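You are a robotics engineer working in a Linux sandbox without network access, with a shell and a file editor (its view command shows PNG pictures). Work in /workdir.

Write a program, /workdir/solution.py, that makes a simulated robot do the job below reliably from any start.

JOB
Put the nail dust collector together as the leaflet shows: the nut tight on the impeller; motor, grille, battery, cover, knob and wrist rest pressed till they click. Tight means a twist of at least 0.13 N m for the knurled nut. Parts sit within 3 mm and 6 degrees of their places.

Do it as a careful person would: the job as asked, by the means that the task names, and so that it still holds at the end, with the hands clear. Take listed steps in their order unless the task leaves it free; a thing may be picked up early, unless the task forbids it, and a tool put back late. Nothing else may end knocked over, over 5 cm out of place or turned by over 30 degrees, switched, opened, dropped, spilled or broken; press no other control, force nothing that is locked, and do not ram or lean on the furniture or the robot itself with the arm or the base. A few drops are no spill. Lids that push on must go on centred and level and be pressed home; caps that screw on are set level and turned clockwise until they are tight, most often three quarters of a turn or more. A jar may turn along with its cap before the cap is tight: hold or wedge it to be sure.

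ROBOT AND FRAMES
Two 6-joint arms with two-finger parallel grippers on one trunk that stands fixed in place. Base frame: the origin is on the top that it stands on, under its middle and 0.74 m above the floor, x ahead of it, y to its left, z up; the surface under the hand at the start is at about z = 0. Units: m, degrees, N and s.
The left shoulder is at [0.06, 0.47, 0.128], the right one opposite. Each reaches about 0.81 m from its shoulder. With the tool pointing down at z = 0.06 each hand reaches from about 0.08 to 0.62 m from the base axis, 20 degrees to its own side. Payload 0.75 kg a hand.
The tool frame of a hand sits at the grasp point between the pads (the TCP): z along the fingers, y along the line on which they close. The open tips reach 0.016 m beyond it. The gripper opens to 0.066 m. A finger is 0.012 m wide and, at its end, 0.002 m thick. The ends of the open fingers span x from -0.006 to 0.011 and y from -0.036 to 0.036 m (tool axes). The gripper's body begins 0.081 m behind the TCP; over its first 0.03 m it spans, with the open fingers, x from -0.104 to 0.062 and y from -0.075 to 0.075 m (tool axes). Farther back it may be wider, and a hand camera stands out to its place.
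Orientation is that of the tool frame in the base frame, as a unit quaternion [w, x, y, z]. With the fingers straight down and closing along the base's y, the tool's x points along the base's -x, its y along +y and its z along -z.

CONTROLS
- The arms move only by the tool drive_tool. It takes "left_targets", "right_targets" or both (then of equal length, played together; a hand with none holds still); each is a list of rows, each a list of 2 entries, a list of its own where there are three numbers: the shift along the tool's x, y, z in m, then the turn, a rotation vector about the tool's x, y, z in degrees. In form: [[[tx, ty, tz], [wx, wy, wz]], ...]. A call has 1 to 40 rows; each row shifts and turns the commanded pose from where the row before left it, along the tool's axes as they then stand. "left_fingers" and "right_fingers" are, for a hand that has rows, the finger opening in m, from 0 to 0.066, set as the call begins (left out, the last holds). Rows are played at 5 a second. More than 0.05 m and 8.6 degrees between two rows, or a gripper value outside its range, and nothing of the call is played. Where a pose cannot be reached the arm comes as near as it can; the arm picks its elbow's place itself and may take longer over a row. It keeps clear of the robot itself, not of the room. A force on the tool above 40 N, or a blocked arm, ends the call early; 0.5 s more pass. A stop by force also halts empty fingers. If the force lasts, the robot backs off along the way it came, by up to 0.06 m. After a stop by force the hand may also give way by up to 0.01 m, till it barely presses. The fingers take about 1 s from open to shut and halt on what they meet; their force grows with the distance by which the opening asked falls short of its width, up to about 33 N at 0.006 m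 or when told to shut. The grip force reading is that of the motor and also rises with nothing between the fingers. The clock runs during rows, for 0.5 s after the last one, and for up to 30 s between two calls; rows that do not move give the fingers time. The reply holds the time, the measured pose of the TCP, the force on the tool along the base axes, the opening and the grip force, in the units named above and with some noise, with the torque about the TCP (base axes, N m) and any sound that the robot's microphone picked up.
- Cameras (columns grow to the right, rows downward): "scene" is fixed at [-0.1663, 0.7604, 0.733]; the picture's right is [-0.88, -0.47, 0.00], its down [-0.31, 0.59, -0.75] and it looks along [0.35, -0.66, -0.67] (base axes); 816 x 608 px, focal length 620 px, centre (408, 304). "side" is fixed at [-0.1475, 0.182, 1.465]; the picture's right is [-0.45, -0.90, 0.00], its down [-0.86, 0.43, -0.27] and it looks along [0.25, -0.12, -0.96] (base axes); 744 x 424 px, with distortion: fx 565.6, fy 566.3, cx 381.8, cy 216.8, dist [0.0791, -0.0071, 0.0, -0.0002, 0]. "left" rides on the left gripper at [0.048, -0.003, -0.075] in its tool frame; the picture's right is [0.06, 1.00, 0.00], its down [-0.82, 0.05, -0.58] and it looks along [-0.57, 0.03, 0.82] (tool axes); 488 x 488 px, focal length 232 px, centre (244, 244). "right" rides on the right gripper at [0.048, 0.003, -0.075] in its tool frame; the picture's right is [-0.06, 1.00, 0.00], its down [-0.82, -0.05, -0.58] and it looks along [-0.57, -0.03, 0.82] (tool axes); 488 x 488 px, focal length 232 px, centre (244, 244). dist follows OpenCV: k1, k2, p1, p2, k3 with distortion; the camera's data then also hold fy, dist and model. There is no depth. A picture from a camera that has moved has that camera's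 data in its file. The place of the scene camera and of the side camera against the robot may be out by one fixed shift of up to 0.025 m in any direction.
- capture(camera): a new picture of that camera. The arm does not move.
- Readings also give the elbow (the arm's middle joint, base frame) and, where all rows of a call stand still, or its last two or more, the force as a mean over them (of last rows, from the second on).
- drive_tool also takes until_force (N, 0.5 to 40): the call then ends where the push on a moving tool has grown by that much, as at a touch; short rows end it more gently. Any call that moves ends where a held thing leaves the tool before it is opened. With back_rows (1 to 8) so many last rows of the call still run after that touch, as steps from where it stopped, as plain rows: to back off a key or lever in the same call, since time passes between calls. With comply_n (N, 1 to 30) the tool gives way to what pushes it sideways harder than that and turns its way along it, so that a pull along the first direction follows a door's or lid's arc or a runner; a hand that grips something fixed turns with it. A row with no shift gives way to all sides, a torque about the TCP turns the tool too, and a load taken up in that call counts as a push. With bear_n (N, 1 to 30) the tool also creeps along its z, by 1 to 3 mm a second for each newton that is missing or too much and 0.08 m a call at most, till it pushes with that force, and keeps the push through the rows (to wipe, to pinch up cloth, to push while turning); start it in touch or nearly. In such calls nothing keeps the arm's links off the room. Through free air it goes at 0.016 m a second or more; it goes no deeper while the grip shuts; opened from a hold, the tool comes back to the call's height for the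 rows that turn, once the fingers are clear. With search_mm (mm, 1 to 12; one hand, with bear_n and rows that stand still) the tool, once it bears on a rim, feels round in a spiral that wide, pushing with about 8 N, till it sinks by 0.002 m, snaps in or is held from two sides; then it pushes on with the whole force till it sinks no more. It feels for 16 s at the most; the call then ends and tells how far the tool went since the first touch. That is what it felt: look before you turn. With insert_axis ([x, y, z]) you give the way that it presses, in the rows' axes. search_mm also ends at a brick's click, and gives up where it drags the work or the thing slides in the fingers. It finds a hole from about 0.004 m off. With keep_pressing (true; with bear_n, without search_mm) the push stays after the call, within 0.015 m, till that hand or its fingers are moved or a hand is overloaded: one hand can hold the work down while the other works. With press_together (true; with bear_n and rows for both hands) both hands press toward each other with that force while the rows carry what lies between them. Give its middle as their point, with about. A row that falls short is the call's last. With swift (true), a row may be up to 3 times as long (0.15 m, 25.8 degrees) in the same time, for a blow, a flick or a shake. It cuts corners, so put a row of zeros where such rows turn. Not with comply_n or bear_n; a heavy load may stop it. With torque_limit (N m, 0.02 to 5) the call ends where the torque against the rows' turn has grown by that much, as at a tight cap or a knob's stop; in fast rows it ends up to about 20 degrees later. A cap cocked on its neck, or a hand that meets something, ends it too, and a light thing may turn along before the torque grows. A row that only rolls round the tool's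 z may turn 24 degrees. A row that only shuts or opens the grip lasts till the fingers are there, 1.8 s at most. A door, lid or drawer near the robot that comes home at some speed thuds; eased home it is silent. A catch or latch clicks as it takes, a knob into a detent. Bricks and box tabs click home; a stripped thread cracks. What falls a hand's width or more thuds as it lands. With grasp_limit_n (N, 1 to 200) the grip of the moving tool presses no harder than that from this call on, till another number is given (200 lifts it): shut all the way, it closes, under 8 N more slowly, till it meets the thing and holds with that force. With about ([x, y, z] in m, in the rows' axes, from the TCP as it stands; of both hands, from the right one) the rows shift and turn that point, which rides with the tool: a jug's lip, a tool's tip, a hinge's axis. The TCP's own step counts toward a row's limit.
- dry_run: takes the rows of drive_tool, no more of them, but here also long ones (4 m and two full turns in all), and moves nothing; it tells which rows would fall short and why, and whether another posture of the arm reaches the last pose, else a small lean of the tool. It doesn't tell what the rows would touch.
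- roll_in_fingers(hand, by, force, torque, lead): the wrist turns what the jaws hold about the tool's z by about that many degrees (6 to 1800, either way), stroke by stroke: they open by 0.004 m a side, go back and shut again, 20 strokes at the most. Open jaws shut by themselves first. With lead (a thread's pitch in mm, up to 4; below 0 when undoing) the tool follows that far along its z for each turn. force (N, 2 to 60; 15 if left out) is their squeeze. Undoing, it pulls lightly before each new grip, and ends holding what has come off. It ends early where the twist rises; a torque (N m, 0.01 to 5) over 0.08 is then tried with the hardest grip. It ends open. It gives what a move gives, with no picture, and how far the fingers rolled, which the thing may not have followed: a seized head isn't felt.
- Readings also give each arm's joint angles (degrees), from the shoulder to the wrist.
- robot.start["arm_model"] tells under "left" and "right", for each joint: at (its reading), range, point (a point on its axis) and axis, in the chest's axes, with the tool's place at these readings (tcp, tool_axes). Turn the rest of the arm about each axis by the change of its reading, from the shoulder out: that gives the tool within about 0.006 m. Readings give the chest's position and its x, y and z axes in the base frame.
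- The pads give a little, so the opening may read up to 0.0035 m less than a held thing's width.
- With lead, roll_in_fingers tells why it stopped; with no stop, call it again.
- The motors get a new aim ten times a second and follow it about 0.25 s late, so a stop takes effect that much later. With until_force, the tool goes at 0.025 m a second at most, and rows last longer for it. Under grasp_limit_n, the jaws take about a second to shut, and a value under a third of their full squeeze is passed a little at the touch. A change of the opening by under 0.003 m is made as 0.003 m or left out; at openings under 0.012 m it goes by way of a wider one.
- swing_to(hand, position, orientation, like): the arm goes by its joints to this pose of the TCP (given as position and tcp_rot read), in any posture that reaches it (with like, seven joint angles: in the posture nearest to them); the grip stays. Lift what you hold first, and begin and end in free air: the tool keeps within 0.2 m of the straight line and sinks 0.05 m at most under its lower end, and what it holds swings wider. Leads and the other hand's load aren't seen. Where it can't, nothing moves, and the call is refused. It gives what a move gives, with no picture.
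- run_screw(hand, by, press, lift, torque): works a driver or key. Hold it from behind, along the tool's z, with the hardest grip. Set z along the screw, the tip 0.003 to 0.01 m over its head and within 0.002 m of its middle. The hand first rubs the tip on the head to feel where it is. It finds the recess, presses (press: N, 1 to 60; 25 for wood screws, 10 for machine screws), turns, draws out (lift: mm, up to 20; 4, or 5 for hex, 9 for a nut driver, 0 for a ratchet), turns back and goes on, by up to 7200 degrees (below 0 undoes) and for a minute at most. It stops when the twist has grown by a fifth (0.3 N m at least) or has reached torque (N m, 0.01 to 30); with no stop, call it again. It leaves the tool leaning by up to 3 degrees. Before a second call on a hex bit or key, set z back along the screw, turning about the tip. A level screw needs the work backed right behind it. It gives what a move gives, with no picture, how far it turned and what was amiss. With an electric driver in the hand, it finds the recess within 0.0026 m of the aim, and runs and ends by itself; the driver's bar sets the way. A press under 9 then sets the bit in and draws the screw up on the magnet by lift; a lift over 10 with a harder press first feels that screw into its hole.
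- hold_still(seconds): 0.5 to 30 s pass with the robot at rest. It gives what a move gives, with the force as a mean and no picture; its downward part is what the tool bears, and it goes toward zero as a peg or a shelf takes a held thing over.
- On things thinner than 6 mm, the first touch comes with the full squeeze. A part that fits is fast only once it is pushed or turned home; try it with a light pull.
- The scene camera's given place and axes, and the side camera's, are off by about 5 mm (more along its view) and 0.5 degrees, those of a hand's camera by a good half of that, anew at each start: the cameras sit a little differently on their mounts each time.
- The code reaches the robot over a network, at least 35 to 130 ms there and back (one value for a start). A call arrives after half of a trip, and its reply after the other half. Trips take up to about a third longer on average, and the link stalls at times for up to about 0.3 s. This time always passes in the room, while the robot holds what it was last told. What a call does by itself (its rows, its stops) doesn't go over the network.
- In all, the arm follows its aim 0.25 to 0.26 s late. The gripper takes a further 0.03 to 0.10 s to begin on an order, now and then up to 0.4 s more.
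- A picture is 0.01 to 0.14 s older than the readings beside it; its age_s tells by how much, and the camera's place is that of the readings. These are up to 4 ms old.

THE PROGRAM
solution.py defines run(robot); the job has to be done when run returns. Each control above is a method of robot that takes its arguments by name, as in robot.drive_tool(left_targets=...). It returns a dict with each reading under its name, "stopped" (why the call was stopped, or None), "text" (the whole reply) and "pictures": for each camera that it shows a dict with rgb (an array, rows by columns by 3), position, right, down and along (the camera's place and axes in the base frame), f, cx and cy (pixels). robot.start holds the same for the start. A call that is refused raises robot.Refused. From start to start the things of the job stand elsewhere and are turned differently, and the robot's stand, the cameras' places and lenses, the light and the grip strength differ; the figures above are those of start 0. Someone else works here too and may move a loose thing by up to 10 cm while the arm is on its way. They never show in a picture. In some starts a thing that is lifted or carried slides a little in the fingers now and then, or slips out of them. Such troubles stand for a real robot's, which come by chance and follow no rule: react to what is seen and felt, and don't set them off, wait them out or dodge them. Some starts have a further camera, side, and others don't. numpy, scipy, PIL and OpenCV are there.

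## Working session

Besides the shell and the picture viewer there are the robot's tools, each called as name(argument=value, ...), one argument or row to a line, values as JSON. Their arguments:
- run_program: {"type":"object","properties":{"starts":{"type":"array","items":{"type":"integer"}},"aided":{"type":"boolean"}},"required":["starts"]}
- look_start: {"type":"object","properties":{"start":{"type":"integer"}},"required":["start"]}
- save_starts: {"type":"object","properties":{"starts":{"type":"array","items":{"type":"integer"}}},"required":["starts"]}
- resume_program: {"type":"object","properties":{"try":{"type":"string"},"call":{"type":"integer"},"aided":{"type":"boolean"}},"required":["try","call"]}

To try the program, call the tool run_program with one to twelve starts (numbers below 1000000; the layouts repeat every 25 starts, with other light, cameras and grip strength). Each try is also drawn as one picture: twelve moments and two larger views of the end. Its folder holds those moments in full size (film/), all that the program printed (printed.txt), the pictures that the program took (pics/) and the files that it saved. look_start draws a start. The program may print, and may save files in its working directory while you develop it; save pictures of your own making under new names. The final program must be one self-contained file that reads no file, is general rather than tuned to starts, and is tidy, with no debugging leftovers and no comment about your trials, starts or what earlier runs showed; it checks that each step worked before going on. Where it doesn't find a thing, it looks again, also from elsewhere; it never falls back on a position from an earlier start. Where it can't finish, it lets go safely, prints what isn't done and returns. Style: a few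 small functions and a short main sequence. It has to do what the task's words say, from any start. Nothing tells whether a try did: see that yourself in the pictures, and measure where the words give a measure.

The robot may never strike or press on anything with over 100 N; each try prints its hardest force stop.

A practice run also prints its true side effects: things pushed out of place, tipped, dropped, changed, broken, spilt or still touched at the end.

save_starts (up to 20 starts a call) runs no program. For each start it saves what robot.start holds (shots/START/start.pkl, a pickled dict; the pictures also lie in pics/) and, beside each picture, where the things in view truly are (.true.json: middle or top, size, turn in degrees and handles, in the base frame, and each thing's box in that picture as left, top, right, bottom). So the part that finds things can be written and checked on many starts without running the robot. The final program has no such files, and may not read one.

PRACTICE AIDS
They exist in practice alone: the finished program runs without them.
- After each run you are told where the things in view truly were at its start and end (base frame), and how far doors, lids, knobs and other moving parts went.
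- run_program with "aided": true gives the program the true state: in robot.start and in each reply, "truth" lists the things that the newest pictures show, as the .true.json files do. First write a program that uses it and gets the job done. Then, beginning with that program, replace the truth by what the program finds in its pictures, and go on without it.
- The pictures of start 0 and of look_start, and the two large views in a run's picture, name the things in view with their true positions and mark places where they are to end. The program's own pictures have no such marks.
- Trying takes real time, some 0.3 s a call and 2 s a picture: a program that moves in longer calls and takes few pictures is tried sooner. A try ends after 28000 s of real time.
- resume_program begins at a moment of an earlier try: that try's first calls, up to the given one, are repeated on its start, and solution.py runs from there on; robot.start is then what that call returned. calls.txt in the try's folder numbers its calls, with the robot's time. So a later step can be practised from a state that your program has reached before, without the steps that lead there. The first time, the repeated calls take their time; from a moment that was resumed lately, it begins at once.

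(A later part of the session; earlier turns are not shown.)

```bash
cd /workdir; cat src/a_geo.py src/b_parts.py src/c_arm.py
```

```text
"""Puts the nail dust collector together with two arms and their hand cameras.

Lengths are in mm, poses are 4x4 matrices in the base frame, joint angles are in radians.
"""
import itertools
from collections import namedtuple
from contextlib import suppress
from dataclasses import dataclass
from functools import lru_cache

import cv2
import numpy as np
from numpy.linalg import inv, norm
from scipy.optimize import least_squares
from scipy.spatial.transform import Rotation

X, Y, Z = np.eye(3)
DEG = np.pi / 180
DOWN = np.diag([-1.0, 1.0, -1.0, 1.0])


# ---------------------------------------------------------------- geometry

def pose(position=(0, 0, 0), rotation=np.eye(3)):
    matrix = np.eye(4)
    matrix[:3, :3], matrix[:3, 3] = rotation, position
    return matrix


def twist(vector):
    """The pose made of a shift and a rotation vector."""
    return pose(vector[:3], cv2.Rodrigues(np.array(vector[3:], float))[0])


def untwist(matrix):
    return np.r_[matrix[:3, 3], Rotation.from_matrix(matrix[:3, :3]).as_rotvec()]


def turn(axis, degrees):
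    return twist(np.r_[0, 0, 0, axis * degrees * DEG])


def at(x=0.0, y=0.0, z=0.0, yaw=0.0):
    return pose((x, y, z)) @ turn(Z, yaw)


def apply(matrix, points):
    return points @ matrix[:3, :3].T + matrix[:3, 3]


def heading(vector):
    return np.arctan2(vector[1], vector[0]) / DEG


def gap(start, goal):
    """The shift and the turn from one pose to another, along the base axes."""
    return np.r_[goal[:3, 3] - start[:3, 3], untwist(goal @ inv(start))[3:]]


def spread(shift, degrees):
    """Six standard deviations from those of the shift and of the turn."""
    return np.r_[np.ones(3) * shift, np.ones(3) * degrees * DEG]


def box(a, b, z0, z1, r=0.0, x=0.0, y=0.0, soft=0.0):
    """An upright prism with the half sides a and b, the corner radius r and rims of the radius soft."""
    return x, y, a, b, r, z0, z1, soft


def disc(r, z0, z1, x=0.0, y=0.0):
    return box(r, r, z0, z1, r, x, y)


def distance(prism, points):
    def corner(u, v, r):
        return np.hypot(np.maximum(u + r, 0), np.maximum(v + r, 0)) + np.minimum(np.maximum(u, v) + r, 0) - r

    x, y, a, b, r, z0, z1, soft = prism
    side = corner(np.abs(points[..., 0] - x) - a, np.abs(points[..., 1] - y) - b, r)
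    return corner(side, np.maximum(z0 - points[..., 2], points[..., 2] - z1), soft)


def line(start, end, count):
    """Edge samples along a line: rows of a point and a direction."""
    start, end = np.array(start, float), np.array(end, float)
    points = start + np.outer((np.arange(count) + 0.5) / count, end - start)
    return np.c_[points, np.tile((end - start) / norm(end - start), (count, 1))]


def rim(prism, z, step):
    """Edge samples round a prism at the height z."""
    x, y, a, b, r = prism[:5]
    corners = np.array([(a - r, b - r, 0), (r - a, b - r, 0), (r - a, r - b, 0), (a - r, r - b, 0)]) + (x, y, z)
    samples = []
    for k, (corner, following) in enumerate(zip(corners, np.roll(corners, -1, 0))):
        count = round(r * np.pi / 2 / step)
        angle = (k + (np.arange(count) + 0.5) / max(count, 1)) * np.pi / 2
        out = np.c_[np.cos(angle), np.sin(angle), 0 * angle]
        samples.append(np.c_[corner + r * out, np.cross(Z, out)])
        out = r * turn(Z, 90 * k + 90)[:3, 0]
        if norm(following - corner) > 1:
            samples.append(line(corner + out, following + out, max(1, int(norm(following - corner) / step))))
    return np.vstack(samples)


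def moved(matrix, samples):
    return np.c_[apply(matrix, samples[:, :3]), samples[:, 3:] @ matrix[:3, :3].T]


class Shape:
    """Prisms less hollows, with the edges and the round walls that show in a picture.

    Each wall is a disc and the frame that it stands in. Blanks are parts of another colour.
    """

    def __init__(self, solids, edges, hollows=(), walls=(), blanks=()):
        self.solids, self.edges, self.hollows, self.walls, self.blanks = solids, np.vstack(edges), hollows, walls, blanks
        self.radius = max(np.hypot(abs(x) + a - r, abs(y) + b - r) + r for x, y, a, b, r, *_ in solids)

    def distance(self, points):
        result = np.min([distance(solid, points) for solid in self.solids], 0)
        for hollow in self.hollows:
            result = np.maximum(result, -distance(hollow, points))
        return result

    def outline(self, eye):
        """The edges and, as seen from the eye, the flanks of the round walls."""
        samples = [self.edges]
        for (x, y, r, _, _, z0, z1, _), frame in self.walls:
            towards = apply(inv(frame), eye)[:2] - (x, y)
            half = np.arccos(min(1, r / norm(towards))) / DEG
            for angle in heading(towards) + np.array([half, -half]):
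                foot = (x, y, 0) + r * turn(Z, angle)[:3, 0]
                samples.append(moved(frame, line(foot + z0 * Z, foot + z1 * Z, int(np.clip((z1 - z0) / 2, 2, 30)))))
        return np.vstack(samples)


# ---------------------------------------------------------------- the kit

WELL, BAY, SHAFT, PEGS = (-20.15, 30.0), (-2.1, -71.2), (-69.0, -71.0), (72.0, 0.0)


def housing_shape():
    body, bay = box(95, 105, 3, 69, 7.5), box(35.7, 19.7, 40, 99, 0, *BAY)
    recess, tray = box(67.2, 67.2, 61, 99, 0, *WELL), box(63.2, 63.2, 45.6, 99, 0, *WELL)
    well, seat = disc(57.8, 11, 99, *WELL), box(16.7, 16.7, 5, 99, 0, *WELL)
    pins = [disc(3, 69, 80, *SHAFT), disc(4, 69, 81, PEGS[0], -60), disc(4, 69, 81, PEGS[0], 60)]
    edges = [rim(body, 69, 7), rim(body, 3, 14), rim(recess, 69, 9), rim(bay, 69, 7),
             rim(well, 45.6, 10), rim(well, 11, 10), rim(seat, 11, 6)]
    edges += [rim(box(3, 3, 0, 0, 0, WELL[0], WELL[1] + y), 5, 6) for y in (-8, 8)]
    return Shape([body, *pins], edges, [recess, tray, well, seat, bay])


def leaflet_shape(lean=153):
    steps = [box(95 - k * lean / 16, 210, 0, 33 * k + 33, 0, 95 + k * lean / 16, 0) for k in range(8)]
    corners = [(0, -210, 0), (0, 210, 0), (lean, 210, 265), (lean, -210, 265)]
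    return Shape(steps, [line(corners[k - 1], corners[k], 25) for k in range(4)])


def motor_shape(a=16, t=6, r=14.5, h=18, s=2.2):
    plate, can, shaft = box(a, a, 0, t), disc(r, t, h), disc(s, h, 40)
    corners = [line((x, y, 0), (x, y, t), 2) for x in (a, -a) for y in (a, -a)]
    return Shape([plate, can, shaft], [rim(plate, 0, 3), rim(plate, t, 3), rim(can, h, 3), rim(shaft, 40, 3), *corners],
                 walls=[(can, at()), (shaft, at())])


def impeller_shape(r=51.65, t=2, hub=11.7, hole=3.25):
    plate, boss = disc(r, 0, t), disc(hub, t, 12)
    return Shape([plate, boss], [rim(plate, t, 5), rim(boss, 12, 2.5), rim(disc(hole, 0, 12), 12, 1.5)])


def nut_shape(top=11.38, r=11.75, hole=3.25):
    return Shape([disc(top, 0, 9)], [rim(disc(top, 0, 9), 9, 2), rim(disc(hole, 0, 9), 9, 1.5), rim(disc(r, 0, 9), 0, 3)])


def filter_shape(a=62.5, t=13, inner=57.35, bar=3.95, r=8.6):
    frame, knob = box(a, a, 0, t), disc(r, t, 26)
    panes = [box((inner - bar) / 2, inner, -1, t + 0.1, 0, side * (inner + bar) / 2) for side in (1, -1)]
    return Shape([frame, knob], [rim(frame, t, 5), rim(frame, 0, 9), rim(knob, 26, 2.5), *(rim(p, t, 7) for p in panes)],
                 blanks=panes)


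def grille_shape(a=66.5, t=5, inner=59.7, r=16.45):
    frame, knob = box(a, a, 0, t), disc(r, t, 17)
    return Shape([frame, knob], [rim(frame, t, 5), rim(frame, 0, 9), rim(box(inner, inner, 0, t), t, 7), rim(knob, 17, 3)])


def block_shape(a, b, h, r):
    body = box(a, b, 0, h, r)
    return Shape([body], [rim(body, h, 3), rim(body, 0, 4)])


def knob_shape(top=11.1, r=11.8, h=14.8):
    return Shape([disc(top, 0, h)], [rim(disc(top, 0, h), h, 2), rim(disc(r, 0, h), 0, 3)], walls=[(disc(r, 1, h - 3), at())])


def rest_shape(a=90, b=19, h=13, r=8):
    """A cushion: all of its edges are rounded, so that only their flanks show."""
    walls = [(disc(r, r - w, w - r, i * (u - r), j * (v - r)), at(z=h) @ frame) for i in (1, -1) for j in (1, -1)
             for u, v, w, frame in ((a, b, h, at()), (h, b, a, turn(Y, 90)), (a, h, b, turn(X, 90)))]
    core = [rim(box(a - r - 1, b - r - 1, 0, 0), z, 8) for z in (1.5, 2 * h - 1.5)]
    return Shape([box(a, b, 0, 2 * h, r, soft=r)], core, walls=walls)


@dataclass
class Lie:
    """One way in which a thing can lie on the table."""
    levels: tuple  # two heights between which its plan stays the same
    period: float  # the turn after which it looks the same, 0 if it is round
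    poses: tuple = (at(),)  # the poses that it may have then, the usual one first


@dataclass
class Thing:
    """Something on the table, with all that is needed to find it, hold it and fit it."""
    name: str
    shape: Shape
    colour: tuple  # ranges of red over green, blue over green and brightness, in logs against the table
    lies: list
    width: float = 0.0  # between the fingers
    grip: float = 0.0  # height of the fingertips over its foot
    seat: np.ndarray = None  # its pose in the housing
    entry: float = 0.0  # how far over its seat it meets its guide
    clicks: bool = True
    round: bool = True  # the fingers may take it from any side
    place: np.ndarray = None  # its pose as last seen

    def footing(self):
        """How it lies, and the frame that it lies on."""
        lie, body = max(((lie, body) for lie in self.lies for body in lie.poses), key=lambda way: way[1][2, :3] @ self.place[2, :3])
        return lie, self.place @ inv(body)

    def aloft(self):
        """Whether it lies on something other than the table."""
        return self.footing()[1][2, 3] > 6


ANY = (-9, 9)
WHITE, METAL = ((0.11, 0.36), (-0.03, 0.2), (-0.9, 9)), ((0.09, 0.36), (-0.01, 0.3), ANY)
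GREY, MINT = ((0.06, 0.36), (0.04, 0.3), (-9, 0.1)), ((-0.1, 0.12), (-0.05, 0.16), (0.1, 9))
ORANGE, BRASS = ((0.6, 9), (-9, -0.2), ANY), ((0.1, 0.62), (-9, -0.1), ANY)
BLUE, GREEN, PINK = ((-9, 0.05), (0.22, 9), ANY), ((-9, -0.11), (-9, 0.05), ANY), ((0.38, 9), (-0.05, 0.45), ANY)


def kit():
    on_its_shaft = [at(-9, 0, 21.4) @ turn(Y, 119.2) @ turn(Z, roll) for roll in (0, 11, -11, 22, -22)]
    on_its_side = Lie((15, 15), 360, (at(-12, 0, 16.4) @ turn(Y, 94.4), *on_its_shaft))
    return [
        Thing("housing", housing_shape(), WHITE, [Lie((5, 67), 360)]),
        Thing("leaflet", leaflet_shape(), WHITE, [Lie((0, 1), 360)]),
        Thing("motor", motor_shape(), METAL, [on_its_side, Lie((2, 8), 90)], 29, 9, at(*WELL, 6), 5),
        Thing("impeller", impeller_shape(), ORANGE, [Lie((0, 3), 0)], 23.4, 4.5, at(*WELL, 24), 22, clicks=False),
        Thing("nut", nut_shape(), BRASS, [Lie((2, 8), 0)], 24, 2, at(*WELL, 36), 10, clicks=False),
        Thing("filter", filter_shape(), BLUE, [Lie((12, 12), 180)], 17.2, 15.5, at(*WELL, 49), 15, clicks=False),
        Thing("grille", grille_shape(), GREY, [Lie((2, 5), 90)], 32.9, 7.5, at(*WELL, 64), 5),
        Thing("battery", block_shape(34.8, 18.6, 42, 1), GREEN, [Lie((4, 40), 180)], 38, 32.5, at(*BAY, 40), 29, round=False),
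        Thing("cover", block_shape(38.5, 22.5, 16, 3), MINT, [Lie((15, 15), 180)], 45, 4, at(*BAY, 70), 12, round=False),
        Thing("knob", knob_shape(), METAL, [Lie((3, 14), 0)], 24, 4, at(*SHAFT, 70), 11),
        Thing("rest", rest_shape(), PINK, [Lie((6, 20), 180)], 38, 6, at(*PEGS, 70, 90), 11, round=False),
    ]


def fixture_shape():
    """The robot's own post and the feet of its arms, with the room that it keeps round its shoulders."""
    pole = [disc(22, z, z + 25, -0.33 * (z - 88)) for z in range(100, 500, 25)]
    feet = [prism for y in (470, -470)
            for prism in (disc(106, 0, 25, 60, y), box(80, 70, 0, 60, 0, -60, y), disc(70, 0, 70, 60, y), disc(92, 70, 170, 60, y))]
    return Shape([disc(50, 0, 60), disc(33, 0, 105), *pole, *feet], [np.zeros((0, 6))])


# ---------------------------------------------------------------- arms

JOINTS = [0, 1, 3, 4, 5, 6]
BAND = np.array([0.28, 0.45, 0.3, 0.15, 0.18, 0.15]) * DEG
STIFFNESS = np.array([1.0, 3.6, 3.8, 0.5, 1.2, 0.17]) * 1000 / DEG
RUN_UP = np.array([0.9, -1.8, -1.6, 1.4, 1.4, 1.4]) * DEG
STILL = [[0, 0, 0], [0, 0, 0]]
OPEN, TIPS = 66.0, 15.5


class Failure(Exception):
    """A step that did not work."""


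class GiveUp(Exception):
    """Something that another try would not mend."""


def camera_pose(picture):
    axes = Rotation.from_matrix(np.c_[picture["right"], picture["down"], picture["along"]])
    return pose(np.array(picture["position"]) * 1000, axes.as_matrix())


class Arm:
    """One arm. A joint truly stands at its reading plus an offset, and trails its aim by
    a bias and by the dead band of its friction; both are allowed for in every move."""

    def __init__(self, robot, side):
        self.robot, self.side, self.heard = robot, side, ""
        model, chest = robot.start["arm_model"][side], np.array(robot.start["chest position"])
        self.q0 = np.radians(model["at"])[JOINTS]
        self.limits = np.radians(model["range"])[JOINTS]
        self.pivots = (np.array(model["point"])[JOINTS] + chest) * 1000
        self.axes = np.array([axis / norm(axis) for axis in np.array(model["axis"])[JOINTS]])
        rotation = Rotation.from_matrix(np.transpose(model["tool_axes"])).as_matrix()
        self.tool0 = pose((model["tcp"] + chest) * 1000, rotation)
        self.clockwise = np.sign(self.tool0[:3, 2] @ self.axes[5])
        self.mount = inv(self.tool0) @ camera_pose(robot.start["pictures"][side])
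        self.offset, self.bias = np.zeros(6), np.zeros(6)
        self.hue = self.load = self.grip = None
        self.read(robot.start)
        self.aim = self.q.copy()

    @property
    def tool(self):
        return self.forward(self.q + self.offset)

    def chain(self, q):
        """The tool's pose at these joint angles, and its Jacobian."""
        link, axes, pivots = np.eye(4), [], []
        for axis, pivot, angle in zip(self.axes, self.pivots, q - self.q0):
            axes.append(link[:3, :3] @ axis)
            pivots.append(apply(link, pivot))
            rotation = cv2.Rodrigues(axis * angle)[0]
            link = link @ pose(pivot - rotation @ pivot, rotation)
        tool = link @ self.tool0
        return tool, np.c_[np.cross(axes, tool[:3, 3] - np.array(pivots)), axes].T

    def forward(self, q):
        return self.chain(q)[0]

    def inverse(self, goal, q):
        """The joint angles near q that put the tool at the goal, or None."""
        for _ in range(30):
            tool, jacobian = self.chain(q)
            error = gap(tool, goal)
            if np.abs(error / spread(0.003, 0.001)).max() < 1:
                return q
            step = np.linalg.solve(jacobian.T @ jacobian + 1e-5 * np.eye(6), jacobian.T @ error)
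            q = q + step * min(1, 0.5 / np.abs(step).max())
        return None

    def bearing(self, point):
        return heading(point[:2] - self.pivots[0, :2])

    def posture(self, goal):
        """Joint readings that reach the goal well within the arm's limits, or None."""
        wrist = apply(goal, -200 * Z)
        if not 170 < norm(wrist - self.pivots[1]) < 598:
            return None
        q = np.radians([0.0, 0, 80, 0, 90, 0])
        q[0] = (self.bearing(wrist) - self.bearing(self.forward(q)[:3, 3])) * DEG * self.axes[0, 2]
        tool, jacobian = self.chain(q)
        q[5] = gap(tool, goal)[3:] @ jacobian[3:, 5]
        q = self.inverse(goal, q)
        if q is None:
            return None
        q = (q - self.offset + np.pi) % (2 * np.pi) - np.pi
        inside = (q > self.limits[:, 0] + 4 * DEG).all() and (q < self.limits[:, 1] - 4 * DEG).all()
        return q if inside and abs(q[3]) < 100 * DEG and q[4] > 12 * DEG else None

    def read(self, reply):
        w, x, y, z = reply[self.side + "_tcp_rot"]
        tool = pose(np.array(reply[self.side + "_position"]) * 1000, Rotation.from_quat([x, y, z, w]).as_matrix())
        angles = np.radians(reply[self.side + "_joint angles"])[JOINTS]
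        q = self.inverse(tool, angles)
        self.q = angles if q is None else q
        self.opening = reply[self.side + "_width"] * 1000
        self.squeeze, self.force = reply[self.side + "_grip_force"], reply[self.side + "_ft_force"]
        self.torque = reply[self.side + "_wrist_torque"][2]
        self.heard += reply.get("heard") or ""
        self.reply = reply  #dev

    def drive(self, rows, opening=None, **options):
        """Plays rows and tells whether they ran to their end. Unless they feel for something, they have to."""
        feeling = bool(options)
        options[self.side + "_targets"] = rows
        if opening is not None:
            options[self.side + "_fingers"] = float(np.clip(opening, 0, OPEN)) / 1000
        reply = self.robot.drive_tool(**options)
        self.read(reply)
        if not reply["stopped"] and "out of reach" not in reply["text"]:
            return True
        self.aim = self.q.copy()
        if feeling:
            return False
        if self.load and "left the tool" in (reply["stopped"] or ""):
            self.lose()
        raise Failure(f"the {self.side} arm was held up")

    def lose(self):
        self.load.place = self.load = None
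        raise Failure("it slipped out of the fingers")

    def play(self, aims, rest=1, **options):
        """Leads the commanded pose through these joint aims."""
        poses = [self.forward(self.aim)]
        for aim in aims:
            step = gap(poses[-1], self.forward(aim))
            parts = 1 + int(max(norm(step[:3]) / 45, norm(step[3:]) / DEG / 8.3))
            poses += [self.forward(q) for q in np.linspace(self.aim, aim, parts + 1)[1:]]
            self.aim = aim
        steps = [untwist(inv(a) @ b) for a, b in zip(poses, poses[1:])]
        rows = [(step / spread(1000, 1)).round(7).reshape(2, 3).tolist() for step in steps] + [STILL] * rest
        return all(self.drive(rows[k:k + 40], **options) for k in range(0, len(rows), 40))

    def follow(self, path, learn=1.0, **options):
        """Takes the joints through these readings and learns so much of their bias from it."""
        aims, aim, last, way = [], self.q + self.bias, self.q, np.zeros(6)
        for q in path:
            moving = np.abs(q - last) > 0.01 * DEG
            way = np.where(moving, np.sign(q - last), way)
            aim = np.where(moving, q + self.bias + way * BAND, aim)
            last = np.where(moving, q, last)
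            aims.append(aim)
        swept = np.ptp([self.q, *path], axis=0) > 2.5 * BAND
        if not self.play(aims, **options):
            return False
        miss = path[-1] - self.q
        bias = self.bias + learn * miss * (swept | (np.abs(miss) > 2 * BAND))
        self.bias = np.clip(bias, -1.2 * DEG, 1.2 * DEG)
        self.aim = self.aim + self.bias - bias
        return True

    def trace(self, tools, **options):
        """Takes the tool through these poses."""
        q, path = self.q + self.offset, []
        for tool in tools:
            q = self.inverse(tool, q)
            if q is None:
                raise Failure(f"it is out of the {self.side} arm's reach")
            path.append(q - self.offset)
        return self.follow(path, **options)

    def ramp(self, start, end, stride=32):
        """Joint readings from start to end, one a row, eased in and out."""
        poses = [self.forward(q) for q in np.linspace(start, end, 9)]
        steps = np.array([gap(a, b) for a, b in zip(poses, poses[1:])])
        rows = 8 * max(norm(steps[:, :3], axis=1).max() / stride, norm(steps[:, 3:], axis=1).max() / DEG / 7)
        speed = np.r_[0.3, 0.7, np.ones(int(rows)), 0.6, 0.3, 0.1] if rows > 1 else np.array([0.7, 0.3])
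        return [start + share * (end - start) for share in np.cumsum(speed) / speed.sum()]

    def straight(self, goal, stride=12, **options):
        """Moves the tool along a straight line."""
        start, step = self.tool, gap(self.tool, goal)
        speed = np.r_[0.5, np.ones(int(max(norm(step[:3]) / stride, norm(step[3:]) / DEG / 4))), 0.6, 0.35, 0.2, 0.1]
        self.trace([pose(start[:3, 3] + share * step[:3], (twist(share * step) @ start)[:3, :3])
                    for share in np.cumsum(speed) / speed.sum()], **options)

    def levers(self, grip):
        """The Jacobian of the frame at grip in the tool."""
        tool, jacobian = self.chain(self.q + self.offset)
        jacobian[:3] += np.cross(jacobian[3:].T, tool[:3, :3] @ grip[:3, 3]).T
        return jacobian

    def settle(self, goal, near, grip=np.eye(4), over=0.0):
        """Brings the frame at grip so high over the goal that the shoulder alone would lower it there.

        Gives the number of steps that it took.
        """
        for steps in range(12):
            jacobian = self.levers(grip)
            swing = jacobian[:, 1] / jacobian[2, 1]
            error = gap(self.tool @ grip, goal) + over * swing
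            rest = error - error[2] * swing
            if norm(error[:3]) > 12 or norm(error[3:]) > 4 * DEG:
                self.straight(at(z=over) @ goal @ inv(grip))
            elif norm(rest[:2]) > 2 + near or abs(error[2]) > 1.5 + near or norm(rest[3:5]) > (0.6 + near / 2) * DEG:
                self.nudge(np.linalg.solve(jacobian, error))
            elif norm(rest[:2]) > near or abs(rest[5]) > 0.7 * near * DEG:
                step = np.linalg.solve(jacobian[[0, 1, 5], 3:], rest[[0, 1, 5]])
                self.shake(np.r_[0, 0, 0, step * (np.abs(step) > 0.17 * near * DEG)])
            else:
                break
        return steps

    def shake(self, step):
        """A finer step still: the joints swing to and fro and come to rest in the middle of their dead band."""
        goal, moving = self.q + step, step != 0
        self.play([goal + self.bias + swing * DEG * moving for swing in (1.3, -1.1, 0.9, -0.7, 0.5, -0.3, 0)])
        self.bias = self.bias + 0.4 * moving * (goal - self.q)

    def dip(self, depth):
        """Lowers the tool by the shoulder alone, so that no other joint slips."""
        step = np.eye(6)[1] * depth / -self.levers(np.eye(4))[2, 1]
        self.follow([self.q + share * step for share in (0.3, 0.6, 0.85, 1)], 0)

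    def nudge(self, step):
        """A step so small that the joints would stick: they take a run-up from above."""
        self.follow([self.q + step + share * RUN_UP * (step != 0) for share in (1, 0.75, 0.5, 0.3, 0.15, 0.05, 0)], 0.6)

    def sink_to(self, height):
        """Shifts the shoulder's aim on till the fingertips are at this height."""
        for _ in range(4):
            miss = apply(self.tool, TIPS * Z)[2] - height
            if abs(miss) > 1.2 and self.force[2] < 8:
                step = np.eye(6)[1] * miss / -self.levers(at(z=TIPS))[2, 1]
                self.play([self.aim + step / 2, self.aim + step])

    def lead(self, force):
        """How far each aim has to lead its joint for the fingertips to push straight down with this force."""
        return -force * self.levers(at(z=TIPS))[2] / STIFFNESS

    def push(self, force):
        """Pushes down and eases off again."""
        lead = self.lead(force - np.clip(self.force[2], 0, 8))
        self.play([self.aim + share * lead for share in (0.3, 0.55, 0.75, 0.9, 1, 1, 1, 0.6, 0.2, 0)])

    def feel_round(self, force):
        """Bears down and searches for a way in; a stop on force then takes the push off."""
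        way = self.tool[:3, :3].T @ (at(yaw=self.bearing(self.tool[:3, 3])) @ turn(Y, 10))[:3, :3] @ -Z
        if self.drive([STILL] * 15, bear_n=force, insert_axis=way.tolist(), search_mm=2.5):
            self.drive([[(way * 0.004).tolist(), [0, 0, 0]]] * 10, until_force=0.5)

    def rolled(self, aim, degrees):
        """The aim with the hand rolled to this angle, clockwise."""
        return np.r_[aim[:5], self.clockwise * degrees * DEG]

    def fingers(self, opening):
        self.drive([STILL] * (3 if abs(opening - self.opening) < 16 else 6), opening)

    def look(self):
        reply = self.robot.capture(camera=self.side)
        self.heard += reply.get("heard") or ""
        return View(self, reply["pictures"][self.side])
```

```bash
cd /workdir; cat src/d_see.py src/e_find.py
```

```text
# ---------------------------------------------------------------- seeing

FINGER = np.array([(16.9, 21.9, -28.5), (8.75, 0.07, 15.5), (-1.6, 0, 15.5), (-26.3, 6.9, -52.5)])
STEPS = np.r_[1:10, 10:40:2, 40:140:3]


def sample(image, pixels, blend=cv2.INTER_LINEAR):
    pixels = np.asarray(pixels, np.float32)
    return cv2.remap(image, pixels[..., 0], pixels[..., 1], blend)


class View:
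    """A picture of a hand camera with the posture that it was taken in."""

    def __init__(self, arm, picture):
        self.arm, self.q, self.opening, self.rgb = arm, arm.q.copy(), arm.opening, picture["rgb"]
        self.focal, self.centre = picture["f"], np.array([picture["cx"], picture["cy"]]) - 0.5
        self.free = self.mask()

    @property
    @lru_cache(2)
    def soft(self):
        return cv2.GaussianBlur(np.float32(self.rgb), (0, 0), 0.7)

    @property
    @lru_cache(2)
    def light(self):
        return cv2.GaussianBlur(np.float32((np.arange(256) / 255) ** 2.2)[self.rgb], (0, 0), 0.7)

    @property
    def tint(self):
        """Logs of red over green, of blue over green and of green."""
        return cv2.transform(np.log(self.soft + 6), np.float32([(1, -1, 0), (0, -1, 1), (0, 1, 0)]))

    @property
    def tool(self):
        return self.arm.forward(self.q + self.arm.offset)

    @property
    def camera(self):
        return self.tool @ self.arm.mount

    def project(self, points):
        """Pixels of points that are given in the camera's frame."""
        return points[..., :2] / np.maximum(points[..., 2:], 1) * self.focal + self.centre

    def mask(self):
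        """1 where the picture is clear of its border and of the fingers."""
        free = np.zeros(self.rgb.shape[:2], np.uint8)
        free[3:-12, 3:-3] = 1
        for side in (1, -1):
            corners = (FINGER + Y * self.opening / 2) * (1, side, 1)
            back, top, tip, inner = self.project(apply(inv(self.arm.mount), corners))
            knee = top + (back - top) * min(1, (15 + self.opening ** 2 / 60) / (back - top)[1])
            foot = tip + 2 * (inner - tip)
            corners = np.int32([knee, top, tip, foot, foot + (side * 600, 0), knee + (side * 600, 0)])
            cv2.fillPoly(free, [corners], 0)
            cv2.polylines(free, [corners], True, 0, 7)
        return free.astype(np.float32)

    def normals(self, samples):
        pixels = self.project(samples[:, :3])
        along = self.project(samples[:, :3] + 0.1 * samples[:, 3:]) - pixels
        along /= norm(along, axis=1, keepdims=True) + 1e-9
        return pixels, along[:, ::-1] * (1, -1)

    def profile(self, image, pixels, normals, steps, blend=cv2.INTER_LINEAR):
        """The change of colour across edges, at these steps along their normals."""
        spots = pixels[:, None] + normals[:, None] * steps[..., None]
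        along = normals[:, None, ::-1] * (-1.5, 1.5)
        values = sum(sample(image, spots + k * along, blend) for k in (-1, 0, 1)) / 3
        return values[:, 2:] - values[:, :-2]

    def edges(self, samples, reach, faint):
        """For edge samples in the camera's frame: the edges found, their normals and weights."""
        pixels, normals = self.normals(samples)
        steps = np.arange(-reach - 1, reach + 1.1, 0.5)
        change = norm(self.profile(self.soft, pixels, normals, steps[None]), axis=2) / np.sqrt(3)
        peaks = change[:, 1:-1] * (change[:, 1:-1] >= np.maximum(np.maximum(change[:, 2:], change[:, :-2]), faint))
        best = (np.sqrt(peaks) * np.exp(-1.4 * (steps[2:-2] / reach) ** 2)).argmax(1)
        strength, offset = peaks[np.arange(len(peaks)), best], steps[2:-2][best]
        for _ in range(2):
            slope = self.profile(self.light, pixels, normals, offset[:, None] + np.arange(-2, 3), cv2.INTER_CUBIC)
            a, b, c = (slope * slope[:, 1:2]).sum(2).T
            offset = offset + np.clip(0.5 * (a - c) / np.minimum(a - 2 * b + c, -1e-9), -0.7, 0.7)
        return pixels + normals * offset[:, None], normals, np.minimum(strength, 12) / 12

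    def grain(self, blur):
        """A map of the direction of the edges, as the cosine and sine of twice its angle."""
        u, v = (cv2.Sobel(self.soft, cv2.CV_32F, *order, scale=1 / 8) for order in ((1, 0), (0, 1)))
        uu, vv, uv = (u * u).mean(2), (v * v).mean(2), (u * v).mean(2)
        weight = self.free / np.sqrt((uu + vv + 4) * (uu + vv + 60))
        return cv2.GaussianBlur(np.dstack([(uu - vv) * weight, 2 * uv * weight]), (0, 0), blur)

    def visible(self, shape, place, others=()):
        """The edge samples of a shape that neither it, the others nor the fingers hide."""
        camera = self.camera
        samples = shape.outline(apply(inv(place), camera[:3, 3]))
        samples = samples[sample(self.free, self.project(apply(inv(camera) @ place, samples[None, :, :3])))[0] > 0.9]
        if not len(samples):
            return samples
        points = apply(place, samples[:, :3])
        rays = camera[:3, 3] - points
        trail = points[:, None] + (rays / norm(rays, axis=1, keepdims=True))[:, None] * STEPS[:, None]
        seen = shape.distance(apply(inv(place), trail)).min(1) > -0.1
        for other, other_place in others:
            if other.distance(apply(inv(other_place), trail[::8, ::4])).min() < 30:
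                seen &= other.distance(apply(inv(other_place), trail[:, 3:])).min(1) > 1.2
        return samples[seen]


def refine(view, samples, frame, slack, x, reaches, faint=2.0):
    """Draws edge samples, given in a frame, onto the picture's edges by a twist x of that frame.

    Gives the twist and the share of the samples that came to lie on an edge.
    """
    to_camera = inv(view.camera) @ frame
    for reach in reaches:
        found, normals, weight = view.edges(moved(to_camera @ twist(x), samples), reach, faint)
        noise = 0.3 + 0.15 * reach ** 1.3
        for _ in range(4):
            local = apply(twist(x), samples[:, :3])
            points = apply(to_camera, local)
            miss = ((view.project(points) - found) * normals).sum(1)
            depth = np.maximum(points[:, 2:], 1)
            pull = np.c_[normals, -(normals * points[:, :2]).sum(1) / depth[:, 0]] * view.focal / depth
            pull = pull @ to_camera[:3, :3]
            jacobian = np.c_[pull, np.cross(local - x[:3], pull)]
            weighted = jacobian.T * weight / (noise ** 2 + (2 * miss) ** 2)
            x = x - np.linalg.solve(weighted @ jacobian + np.diag(slack ** -2), weighted @ miss + x / slack ** 2)
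    return x, np.mean(np.sqrt(weight) * np.exp(-(miss / 0.9) ** 2))


def guesses(view, samples, frame, slack, count):
    """The few distinct twists within the slack that put most samples on edges."""
    to_camera = inv(view.camera) @ frame
    twists = np.random.default_rng(0).uniform(-2, 2, (2000, 6)) * slack
    turned = Rotation.from_rotvec(twists[:, 3:]).as_matrix() @ samples[:, :3].T
    pixels = view.project(apply(to_camera, turned.transpose(0, 2, 1) + twists[:, None, :3]))
    u, v = view.normals(moved(to_camera, samples))[1].T
    score = (sample(view.grain(1.5), pixels) * np.c_[u * u - v * v, 2 * u * v]).sum((1, 2))
    for _ in range(count):
        best = score.argmax()
        yield twists[best]
        score[norm(pixels - pixels[best], axis=2).mean(1) < 3] = -np.inf


def fit(view, shape, frame, slack, body=np.eye(4), others=(), enough=0.25):
    """Fits a shape that lies near frame @ body; the slack is along the frame's axes.

    Gives its pose and how well it matches, from 0 to 1; less if not enough of its edges show.
    """
    samples = moved(body, view.visible(shape, frame @ body, others))
    if len(samples) < 12:
        return frame @ body, 0.0
    starts = [np.zeros(6), *guesses(view, samples, frame, slack, 4)]
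    x = max((refine(view, samples, frame, slack, x, (6, 4, 3, 2)) for x in starts), key=lambda r: r[1])[0]
    samples = moved(body, view.visible(shape, frame @ twist(x) @ body, others))
    if len(samples) < 12:
        return frame @ body, 0.0
    x, match = refine(view, samples, frame, slack, x, (3, 2, 2))
    return frame @ twist(x) @ body, match * min(1, len(samples) / len(shape.edges) / enough)


def fit_mount(view):
    """Finds where the camera truly sits on the hand, from the open fingers in its picture."""
    half = np.vstack([line(*FINGER[:2], 20)[5:-1], line(*FINGER[1:3], 7)[2:-2], line(*FINGER[2:], 20)[1:-4]])
    half[:, 1] += view.opening / 2
    samples = moved(inv(view.arm.mount), np.r_[half, half * (1, -1, 1, 1, -1, 1)])
    x, match = refine(view, samples, view.camera, spread(3, 0.3), np.zeros(6), (22, 16, 10, 6, 4, 3, 2), faint=6)
    return view.arm.mount @ inv(twist(x)), match


# ---------------------------------------------------------------- finding

CELL = 2.0
TABLE = ((260, 0), (440, 680))
Found = namedtuple("Found", "place match sure")


def trust(view):
    """How much each pixel tells about the table: most when it is near and straight below."""
    camera, (rows, columns) = np.float32(view.camera), view.free.shape
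    u = np.float32((np.arange(columns) - view.centre[0]) / view.focal)
    v = np.float32((np.arange(rows) - view.centre[1]) / view.focal)[:, None]
    steep = np.maximum(-(u * camera[2, 0] + v * camera[2, 1] + camera[2, 2]) / np.sqrt(1 + u * u + v * v) - 0.4, 0)
    return view.free * (steep * 300 / camera[2, 3]) ** 2


def from_above(view, image, z, area):
    """The image laid onto a level plane; rows run along x and columns along y."""
    (x, y), (a, b) = area
    to_camera = inv(view.camera) @ at(x - a, y - b, z)
    lens = np.c_[np.eye(3)[:, :2] * view.focal, (*view.centre, 1)]
    warp = lens @ (to_camera[:3, [1, 0, 3]] * (CELL, CELL, 1))
    return cv2.warpPerspective(image, warp, (int(2 * b / CELL), int(2 * a / CELL)),
                               flags=cv2.WARP_INVERSE_MAP | cv2.INTER_LINEAR)


def table_hue(views):
    """The table's colour in these pictures of one camera: the commonest there."""
    hues = np.vstack([view.tint[trust(view) > 0.05][::7, :2] for view in views])
    hue = np.percentile(hues, 35, axis=0)
    for _ in range(10):
        hue = hues[norm(hues - hue, axis=1) < 0.06].mean(0)
    return hue


def likeness(view, colour):
    """From 0 to 1, how well each pixel fits the colour."""
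    tint = view.tint
    some = tint[::4, ::4][view.free[::4, ::4] > 0]
    table = norm(some[:, :2] - view.arm.hue, axis=1) < 0.06
    zero = (*view.arm.hue, np.median(some[table if table.sum() > 20 else ..., 2]))
    result = 1
    for channel, origin, (low, high), blur in zip(cv2.split(tint), zero, colour, (0.08, 0.08, 0.8)):
        channel = channel - np.float32(origin)
        result = result * np.clip(0.5 + np.minimum(channel - low, high - channel) / blur, 0, 1)
    return result


def stencils(thing, lie, yaw):
    """The thing's plan and a ring round it, each with a sum of 1."""
    half = int(thing.shape.radius / CELL) + 12
    steps = np.arange(-half, half + 1) * CELL
    points = np.dstack(np.meshgrid(steps, steps, np.mean(lie.levels), indexing="ij"))
    points = apply(inv(at(yaw=yaw) @ lie.poses[0]), points)
    outer = np.min([distance(solid, points) for solid in thing.shape.solids], 0)
    plan = np.all([outer < 0] + [distance(blank, points) > 0 for blank in thing.shape.blanks], 0)
    ring = (outer > 1.5) & (outer < 10)
    return np.float32(plan / plan.sum()), np.float32(ring / ring.sum())


def candidates(views, thing, lie, area, others, height=0):
    """Places in the area where the thing's colour fills its plan, the best first, with their scores."""
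    seen = weight = 0
    for view in views:
        image = np.dstack([likeness(view, thing.colour), trust(view)])
        low, high = (from_above(view, image, height + z, area) for z in lie.levels)
        like, trusted = cv2.split(np.minimum(low, high))
        seen, weight = seen + like * trusted, weight + trusted
    maps = np.dstack([seen, weight]) / (weight[..., None] + 0.01)
    yaws = np.arange(0, max(lie.period, 1), 10)
    score = []
    for yaw in yaws:
        plan, ring = (cv2.filter2D(maps, -1, stencil, borderType=cv2.BORDER_CONSTANT)
                      for stencil in stencils(thing, lie, yaw))
        score.append(plan[..., 0] / (plan[..., 1] * 0.7 + 0.3) - (ring[..., 0] + 0.02) / (ring[..., 1] + 0.02))
    score = np.array(score)
    points = np.dstack([*np.indices(weight.shape), 0 * weight]) * CELL + np.r_[np.subtract(*area), height + 7]
    for shape, place in others:
        score[:, shape.distance(apply(inv(place), points)) < 6] = 0
    while score.max() > 0.12:
        k, *cell = np.unravel_index(score.argmax(), score.shape)
        spot = points[*cell]
        yield at(*spot[:2], height, yaws[k]), score[k, *cell]
        alike = np.abs((yaws - yaws[k] + lie.period / 2) % max(lie.period, 1) - lie.period / 2) < 35
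        score[alike[:, None, None] & (norm(points - spot, axis=2) < 10 + thing.shape.radius / 2)] = 0


def best_views(views, shape, place, others):
    """The two views that show most of the shape from near and from above."""
    def worth(view):
        ray = view.camera[:3, 3] - place[:3, 3]
        return len(view.visible(shape, place, others)) * (ray[2] / norm(ray)) ** 2 / norm(ray)
    return sorted(sorted(views, key=lambda view: norm(view.camera[:2, 3] - place[:2, 3]))[:10], key=worth)[:-3:-1]


def fit_lie(view, thing, lie, frame, slack, others):
    """Fits the thing in each pose of this lie; gives the best."""
    return max((fit(view, thing.shape, frame, slack, body, others) for body in lie.poses), key=lambda found: found[1])


def locate(views, thing, area, others, heights=(0,)):
    """Finds the thing, lying at one of these heights, by its colour and then by its edges."""
    best = Found(None, 0.0, 0.0)
    for lie, height in itertools.product(thing.lies, heights):
        slack = spread((4, 4, 4), (5, 5, 5)) if height else spread((4, 4, 2), (0.5, 0.5, 5))
        for frame, score in itertools.islice(candidates(views, thing, lie, area, others, height), 2 if height else 6):
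            if score * 0.8 <= best.sure:
                break
            for view in best_views(views, thing.shape, frame @ lie.poses[0], others):
                place, match = fit_lie(view, thing, lie, frame, slack, others)
                best = max(best, Found(place, match, score * match ** 2), key=lambda found: found.sure)
                if not 0.25 < match < 0.7:
                    break
    return best
```

```bash
cd /workdir; cat src/f_bench.py src/g_plan.py
```

```text
# ---------------------------------------------------------------- the bench

FIXTURES = fixture_shape(), np.eye(4)
CARRY = 105
PARK = (0, 260, 290, 10)
SURVEY = [PARK, (45, 260, 290, 10), (90, 260, 290, 10), (95, 330, 280, -18), (62, 350, 280, -16), (25, 350, 280, -12)]
GAZES = [(260, 0, 25), (220, 60, 0), (180, 0, 0), (220, -60, 10), (200, -10, 35)]
BY_SIZE = "leaflet filter impeller grille rest battery nut cover knob motor".split()


def hand_points(opening):
    """Balls that fill the hand, in the tool's frame: rows of a centre and a radius."""
    finger = [(0, 1, 14.5, 1), (7.5, 1, 14.5, 1), (-3, 4, -5, 5), (7, 4, -5, 5), (-10, 11, -28, 10), (7, 11, -28, 10),
              (-17, 16, -52, 12), (13, 16, -52, 12), (-3, 14, -68, 14)]
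    half = [(x, y + opening / 2, z, r) for x, y, z, r in finger] + [(10, 59, -89, 19), (-10, 59, -89, 19), (-3, 30, -89, 19), (-92, 12, -115, 20)]
    stem = [(48, 0, -90, 14), (-60, 0, -130, 18), (-8, 0, -115, 34), (0, 0, -155, 38), (0, 0, -200, 38)]
    return np.vstack([half, np.multiply(half, (1, -1, 1, 1)), stem])


def level(place):
    return at(*place[:2, 3], 0, heading(place[:, 0]))


class Bench:
    """The arms and what is known about the things on the table."""

    def __init__(self, robot):
        self.arms = [Arm(robot, side) for side in ("left", "right")]
        self.things = {thing.name: thing for thing in kit()}
        self.housing = self.things["housing"]
        self.fitted, self.shunned, self.searches = {}, [], 0
        self.lost = self.tight = False

    def obstacles(self, *left_out):
        """Shapes and poses of the fixtures and of all known things but these."""
        for name, seat in self.fitted.items():
            self.things[name].place = self.housing.place @ seat
        return [FIXTURES] + [(thing.shape, thing.place) for thing in self.things.values()
                             if thing.place is not None and thing.name not in left_out]

    def click_due(self, thing):
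        """Whether the thing has yet to snap in, or something has popped out again."""
        heard = "".join(arm.heard for arm in self.arms)
        return thing.clicks + heard.count("pop") > heard.count("snap")

    def room(self, points, *left_out):
        return np.min([shape.distance(apply(inv(place), points)) for shape, place in self.obstacles(*left_out)], 0)

    def clearance(self, tools, balls, *left_out):
        """For each pose of the tool and each of these balls on it, how far it keeps from the obstacles and the table."""
        points = np.array([apply(tool, balls[:, :3]) for tool in tools])
        return np.minimum(self.room(points, *left_out), points[..., 2]) - balls[:, 3]

    # ---- moving

    def station(self, arm, bearing, radius, height, tilt):
        inward = -np.sign(arm.pivots[0, 1])
        return arm.posture(at(*arm.pivots[0, :2], 0, inward * bearing) @ at(radius, 0, height) @ turn(Y, tilt) @ DOWN)

    def park(self, arm):
        q = self.station(arm, *PARK)
        if np.abs(q - arm.q).max() > 3 * DEG:
            self.travel(arm, q)

    def make_way(self, arm):
        self.park(self.arms[1 - self.arms.index(arm)])

    def travel(self, arm, q, opening=None):
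        """Goes to a posture by the first route that keeps clear, or else by the clearest."""
        def raised(q):
            higher = arm.posture(at(z=50) @ arm.forward(q + arm.offset))
            return q if higher is None else higher

        def drawn_in(q):
            return np.r_[q[0], self.station(arm, 0, 330, 230, 0)[1:5], q[5]]

        def margin(path):
            gaps = self.clearance([arm.forward(q + arm.offset) for q in path], balls, arm.load and arm.load.name).min(1)
            return min(0, gaps.min() - min(22, gaps[0] - 2, gaps[-1] - 2))

        balls = hand_points(max(arm.opening, opening or 0))
        if arm.load:
            corners = apply(arm.grip, arm.load.shape.edges[::4, :3])
            balls = np.r_[balls, np.c_[corners, np.ones(len(corners))]]
        start, end = (arm.q, raised(arm.q)), (raised(q), q)
        routes = [(arm.q, q), (*start, *end), (arm.q, drawn_in(arm.q), drawn_in(q), q),
                  (*start, drawn_in(arm.q), drawn_in(q), *end)]
        paths = [[step for leg in zip(route, route[1:]) for step in arm.ramp(*leg)] for route in routes]
        arm.follow(max(paths, key=margin), opening=opening)

    # ---- looking

    def scan(self, arm, shift):
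        """Pictures of the arm's half of the table; with a shift, from other places."""
        views = []
        self.make_way(arm)
        for bearing, radius, height, tilt in SURVEY:
            self.travel(arm, self.station(arm, bearing - 9 * shift, radius - 15 * shift, height, tilt), OPEN)
            views.append(arm.look())
        return views

    def behold(self, arm, gazes):
        """Pictures of the housing from these distances and sides; the hand leans as far as it needs to."""
        self.make_way(arm)
        for far, spin, least in gazes:
            point, inward = self.housing.place[:3, 3] + 69 * Z, -np.sign(arm.pivots[0, 1])
            for lean in range(least, 60, 5):
                tool = at(*point, arm.bearing(point)) @ turn(Y, -lean) @ turn(Z, spin * inward) @ DOWN
                tool = tool @ at(0.186 * far - 48, 0, 75 - 0.983 * far)
                q = arm.posture(tool)
                if q is not None and tool[2, 3] > 130 and self.clearance([tool], hand_points(OPEN)).min() > 30:
                    self.travel(arm, q, OPEN)
                    yield arm.look()
                    break

    def calibrate(self, sightings):
        """Finds the joints' offsets that make all sightings of the housing agree; tells whether they do."""
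        start = level(sightings[0][0].camera @ sightings[0][1])

        def errors(x):
            self.housing.place = start @ at(x[0], x[1], 0, x[2])
            for arm, offset in zip(self.arms, x[3:].reshape(2, 6)):
                arm.offset = offset * DEG
            misses = [untwist(inv(self.housing.place) @ view.camera @ seen) for view, seen in sightings]
            return np.r_[(misses / spread(0.6, 0.2)).ravel(), x[3:] / np.tile([1.2, 0.6, 0.6, 3, 3, 3], 2)]

        misses = errors(least_squares(errors, np.zeros(15), loss="soft_l1").x)[:-12].reshape(-1, 6)
        note("misses", misses=misses)  #dev
        return np.percentile(norm(misses[:, :3], axis=1), 75) < 5

    def sight(self, view):
        """The housing's pose in the frame of a camera whose own pose is still rough, or None."""
        arm, area = view.arm, (self.housing.place[:2, 3], (180, 180))
        known = arm.offset
        for roll, pitch in sorted(itertools.product((0, 3.5, -3.5), repeat=2), key=norm):
            arm.offset = known + np.radians([0, 0, 0, roll, pitch, 0])
            for frame, _ in itertools.islice(candidates([view], self.housing, self.housing.lies[0], area, ()), 4):
                place, match = fit(view, self.housing.shape, frame @ at(z=50), spread(4, (1.5, 1.5, 3)), at(z=-50))
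                if match > 0.5:
                    place, match = fit(view, self.housing.shape, place @ at(z=50), spread(2, 1.5), at(z=-50))
                if match > 0.7:
                    return inv(view.camera) @ place
        arm.offset = known
        return None

    def learn_arms(self):
        """Sights the housing with both hands; gives the pictures if they tell the arms' errors."""
        sightings, agreed = [], False
        for arm in self.arms:
            for view in self.behold(arm, GAZES):
                if (seen := self.sight(view)) is not None:
                    sightings.append((view, seen))
                    agreed = self.calibrate(sightings)
        enough = all(sum(view.arm is arm for view, _ in sightings) > 1 for arm in self.arms)
        return [view for view, _ in sightings if agreed and enough]

    def get_bearings(self):
        """Looks over the table, learns the arms' errors on the housing and finds the parts."""
        for shift in range(3):
            views = []
            for arm in self.arms:
                scan = self.scan(arm, shift)
                arm.mount, arm.hue = np.median([fit_mount(view)[0] for view in scan], 0), table_hue(scan)
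                views += scan
            self.housing.place = next(candidates(views, self.housing, self.housing.lies[0], TABLE, [FIXTURES]), [None])[0]
            if self.housing.place is not None and (near := self.learn_arms()):
                return self.take_stock(views + near)
        raise GiveUp("the housing is nowhere to be seen")

    def take_stock(self, views):
        """Finds all loose things anew."""
        loose = [self.things[name] for name in BY_SIZE if name not in self.fitted]
        for thing in loose:
            thing.place = None
        for thing in loose:
            area = ((500, 0), (250, 400)) if thing.name == "leaflet" else TABLE
            found = locate(views, thing, area, self.obstacles())
            thing.place = found.place if found.sure > 0.06 else None


# ---------------------------------------------------------------- planning

Plan = namedtuple("Plan", "cost arm grip goal")
NO_PLAN = Plan(np.inf, None, None, None)
PLAY, HOVER = 10, 90
TILTS = (0, -12, 12, -24, 24, -36)
RIGHTING = [(0, -64, 14), (0, -79, 29), (0, -90, 40), (180, 49, 14), (180, 64, 29), (180, 77, 40)]


def upright(place):
    return place[2, 2] > 0.9


def turns(period):
    return [at(yaw=yaw) for yaw in np.arange(0, 360, period or 15)]


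def cheapest(plans):
    return min(plans, key=lambda plan: plan.cost, default=NO_PLAN)


def grip_on(thing, tips):
    """The pose of a thing in the tool, from the pose of the fingertips on it; the nut is held on the wrist's axis."""
    return inv(tips @ DOWN @ at(-1.0 if thing.name == "nut" else -2.5, 0, -TIPS))


class Planner:
    """Chooses the arm, the grip and the way for one thing."""

    def __init__(self, bench, thing):
        self.bench, self.thing, self.strains = bench, thing, {}

    def strain(self, arm, place, grip):
        """How awkward it is to hold the thing at this place and over it; infinite if it can't be done."""
        tool = place @ inv(grip)
        key = (arm.side, *np.round(tool[:3].ravel() + 0.0003, 2))
        if key not in self.strains:
            self.strains[key] = np.inf
            tools = [at(z=z) @ tool for z in np.linspace(0, CARRY - place[2, 3], 5)]
            q = arm.posture(tool)
            if q is not None and all(arm.posture(above) is not None for above in (tools[-1], tool @ at(z=-HOVER))):
                balls = hand_points(self.thing.width + PLAY)
                gaps = self.bench.clearance(tools + [tool @ at(z=-HOVER)], balls, self.thing.name)
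                if gaps.min() > 0.5:
                    squeeze = max(0, 3 - gaps[:, balls[:, 3] > 6].min() / 5) ** 2
                    stretch = max(0, norm(apply(tool, -200 * Z) - arm.pivots[1]) - 530) / 60
                    failed = sum(norm(gap(tool, other) / spread(20, 20)) < 1 for other in self.bench.shunned)
                    self.strains[key] = squeeze + stretch + 2 * failed + (q[5] / 2) ** 2 + q[3] ** 2
        return self.strains[key]

    def best(self, start, goals, grips, extra):
        picks = [(extra + self.strain(arm, start, grip), arm, grip) for arm in self.bench.arms for grip in grips]
        return cheapest(Plan(cost + self.strain(arm, goal, grip), arm, grip, goal)
                        for cost, arm, grip in picks if cost < np.inf for goal in goals)

    def carry(self, start, goals, tilts, shifts):
        """The best plan with the hand tilted, and shifted along the thing, by one of these amounts."""
        thing, plan = self.thing, NO_PLAN
        for tilt, shift in itertools.product(tilts, shifts):
            if (extra := abs(tilt) / 12 + abs(shift) / 15) < plan.cost:
                tips = at(shift, 0, thing.grip + 5 * abs(np.sin(tilt * DEG)))
                grips = [grip_on(thing, tips @ spin @ turn(Y, tilt)) for spin in turns(0 if thing.round else 180)]
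                plan = cheapest([plan, self.best(start, goals, grips, extra)])
        return plan

    def seat(self, start):
        thing = self.thing
        goals = [level(self.bench.housing.place) @ thing.seat @ spin for spin in turns(thing.lies[-1].period)]
        return self.carry(start, goals, (0,) if thing.name == "nut" else TILTS, (0,))

    def move(self, start, spot):
        return self.carry(start, [spot @ spin for spin in turns(30)], TILTS, (0,) if self.thing.round else (0, 22, -22))

    def tip(self, start, spot, ways):
        """The best plan to take a thing that lies on its side to the spot, leaning in one of these ways."""
        plans = []
        for yaw, tilt, lean in ways:
            foot = -apply(turn(Y, lean), self.thing.shape.edges[:, :3])[:, 2].min()
            goals = [spot @ spin @ at(z=foot) @ turn(Y, lean) for spin in turns(30)]
            grip = grip_on(self.thing, at(z=5, yaw=yaw) @ turn(Y, tilt) @ at(z=-7))
            plans.append(self.best(start, goals, [grip], lean / 15))
        return cheapest(plans)

    def right(self, start, spot):
        return self.tip(start, spot, RIGHTING)

    def shift(self, start, spot):
        return self.tip(start, spot, [(yaw, tilt + side, 94) for yaw, side in ((0, -94), (180, 94)) for tilt in (0, -20, 20)])

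    def free_spots(self):
        """Clear places on the table, those on the thing's way to the housing first."""
        spots = np.array([(x, y, 8) for x in range(-60, 440, 25) for y in range(-450, 451, 25)], float)
        room = self.bench.room(spots, self.thing.name)
        way = norm(spots - self.thing.place[:3, 3], axis=1) + 0.7 * norm(spots - self.bench.housing.place[:3, 3], axis=1)
        order = np.argsort(way - 3 * np.minimum(room, 80))
        return [at(*spots[k, :2]) for k in order if room[k] > self.thing.shape.radius + 25]

    def via(self, first, then):
        """The best plan of the first kind to a free spot from which there is one of the second kind."""
        plans, barren = [], []
        for spot in self.free_spots():
            if len(plans) < 5 and all(norm(spot - other) > 40 for other in barren):
                plan = first(self.thing.place, spot)
                if plan.cost < np.inf and (onward := then(plan.goal).cost) < np.inf:
                    plans.append(plan._replace(cost=plan.cost + onward + 0.1 * len(plans)))
                else:
                    barren.append(spot)
        return cheapest(plans)

    def next_leg(self):
        """The next plan on the thing's way, and whether it ends at its seat."""
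        start = self.thing.place
        if upright(start) and not self.thing.aloft() and (plan := self.seat(start)).cost < np.inf:
            return plan, True
        plan = self.via(self.move if upright(start) else self.right, lambda goal: self.seat(level(goal)))
        if plan.cost == np.inf and not upright(start):
            plan = self.via(self.shift, lambda goal: self.right(goal, level(goal)))
        if plan.cost == np.inf:
            raise GiveUp("no hand can get at it")
        return plan, False
```

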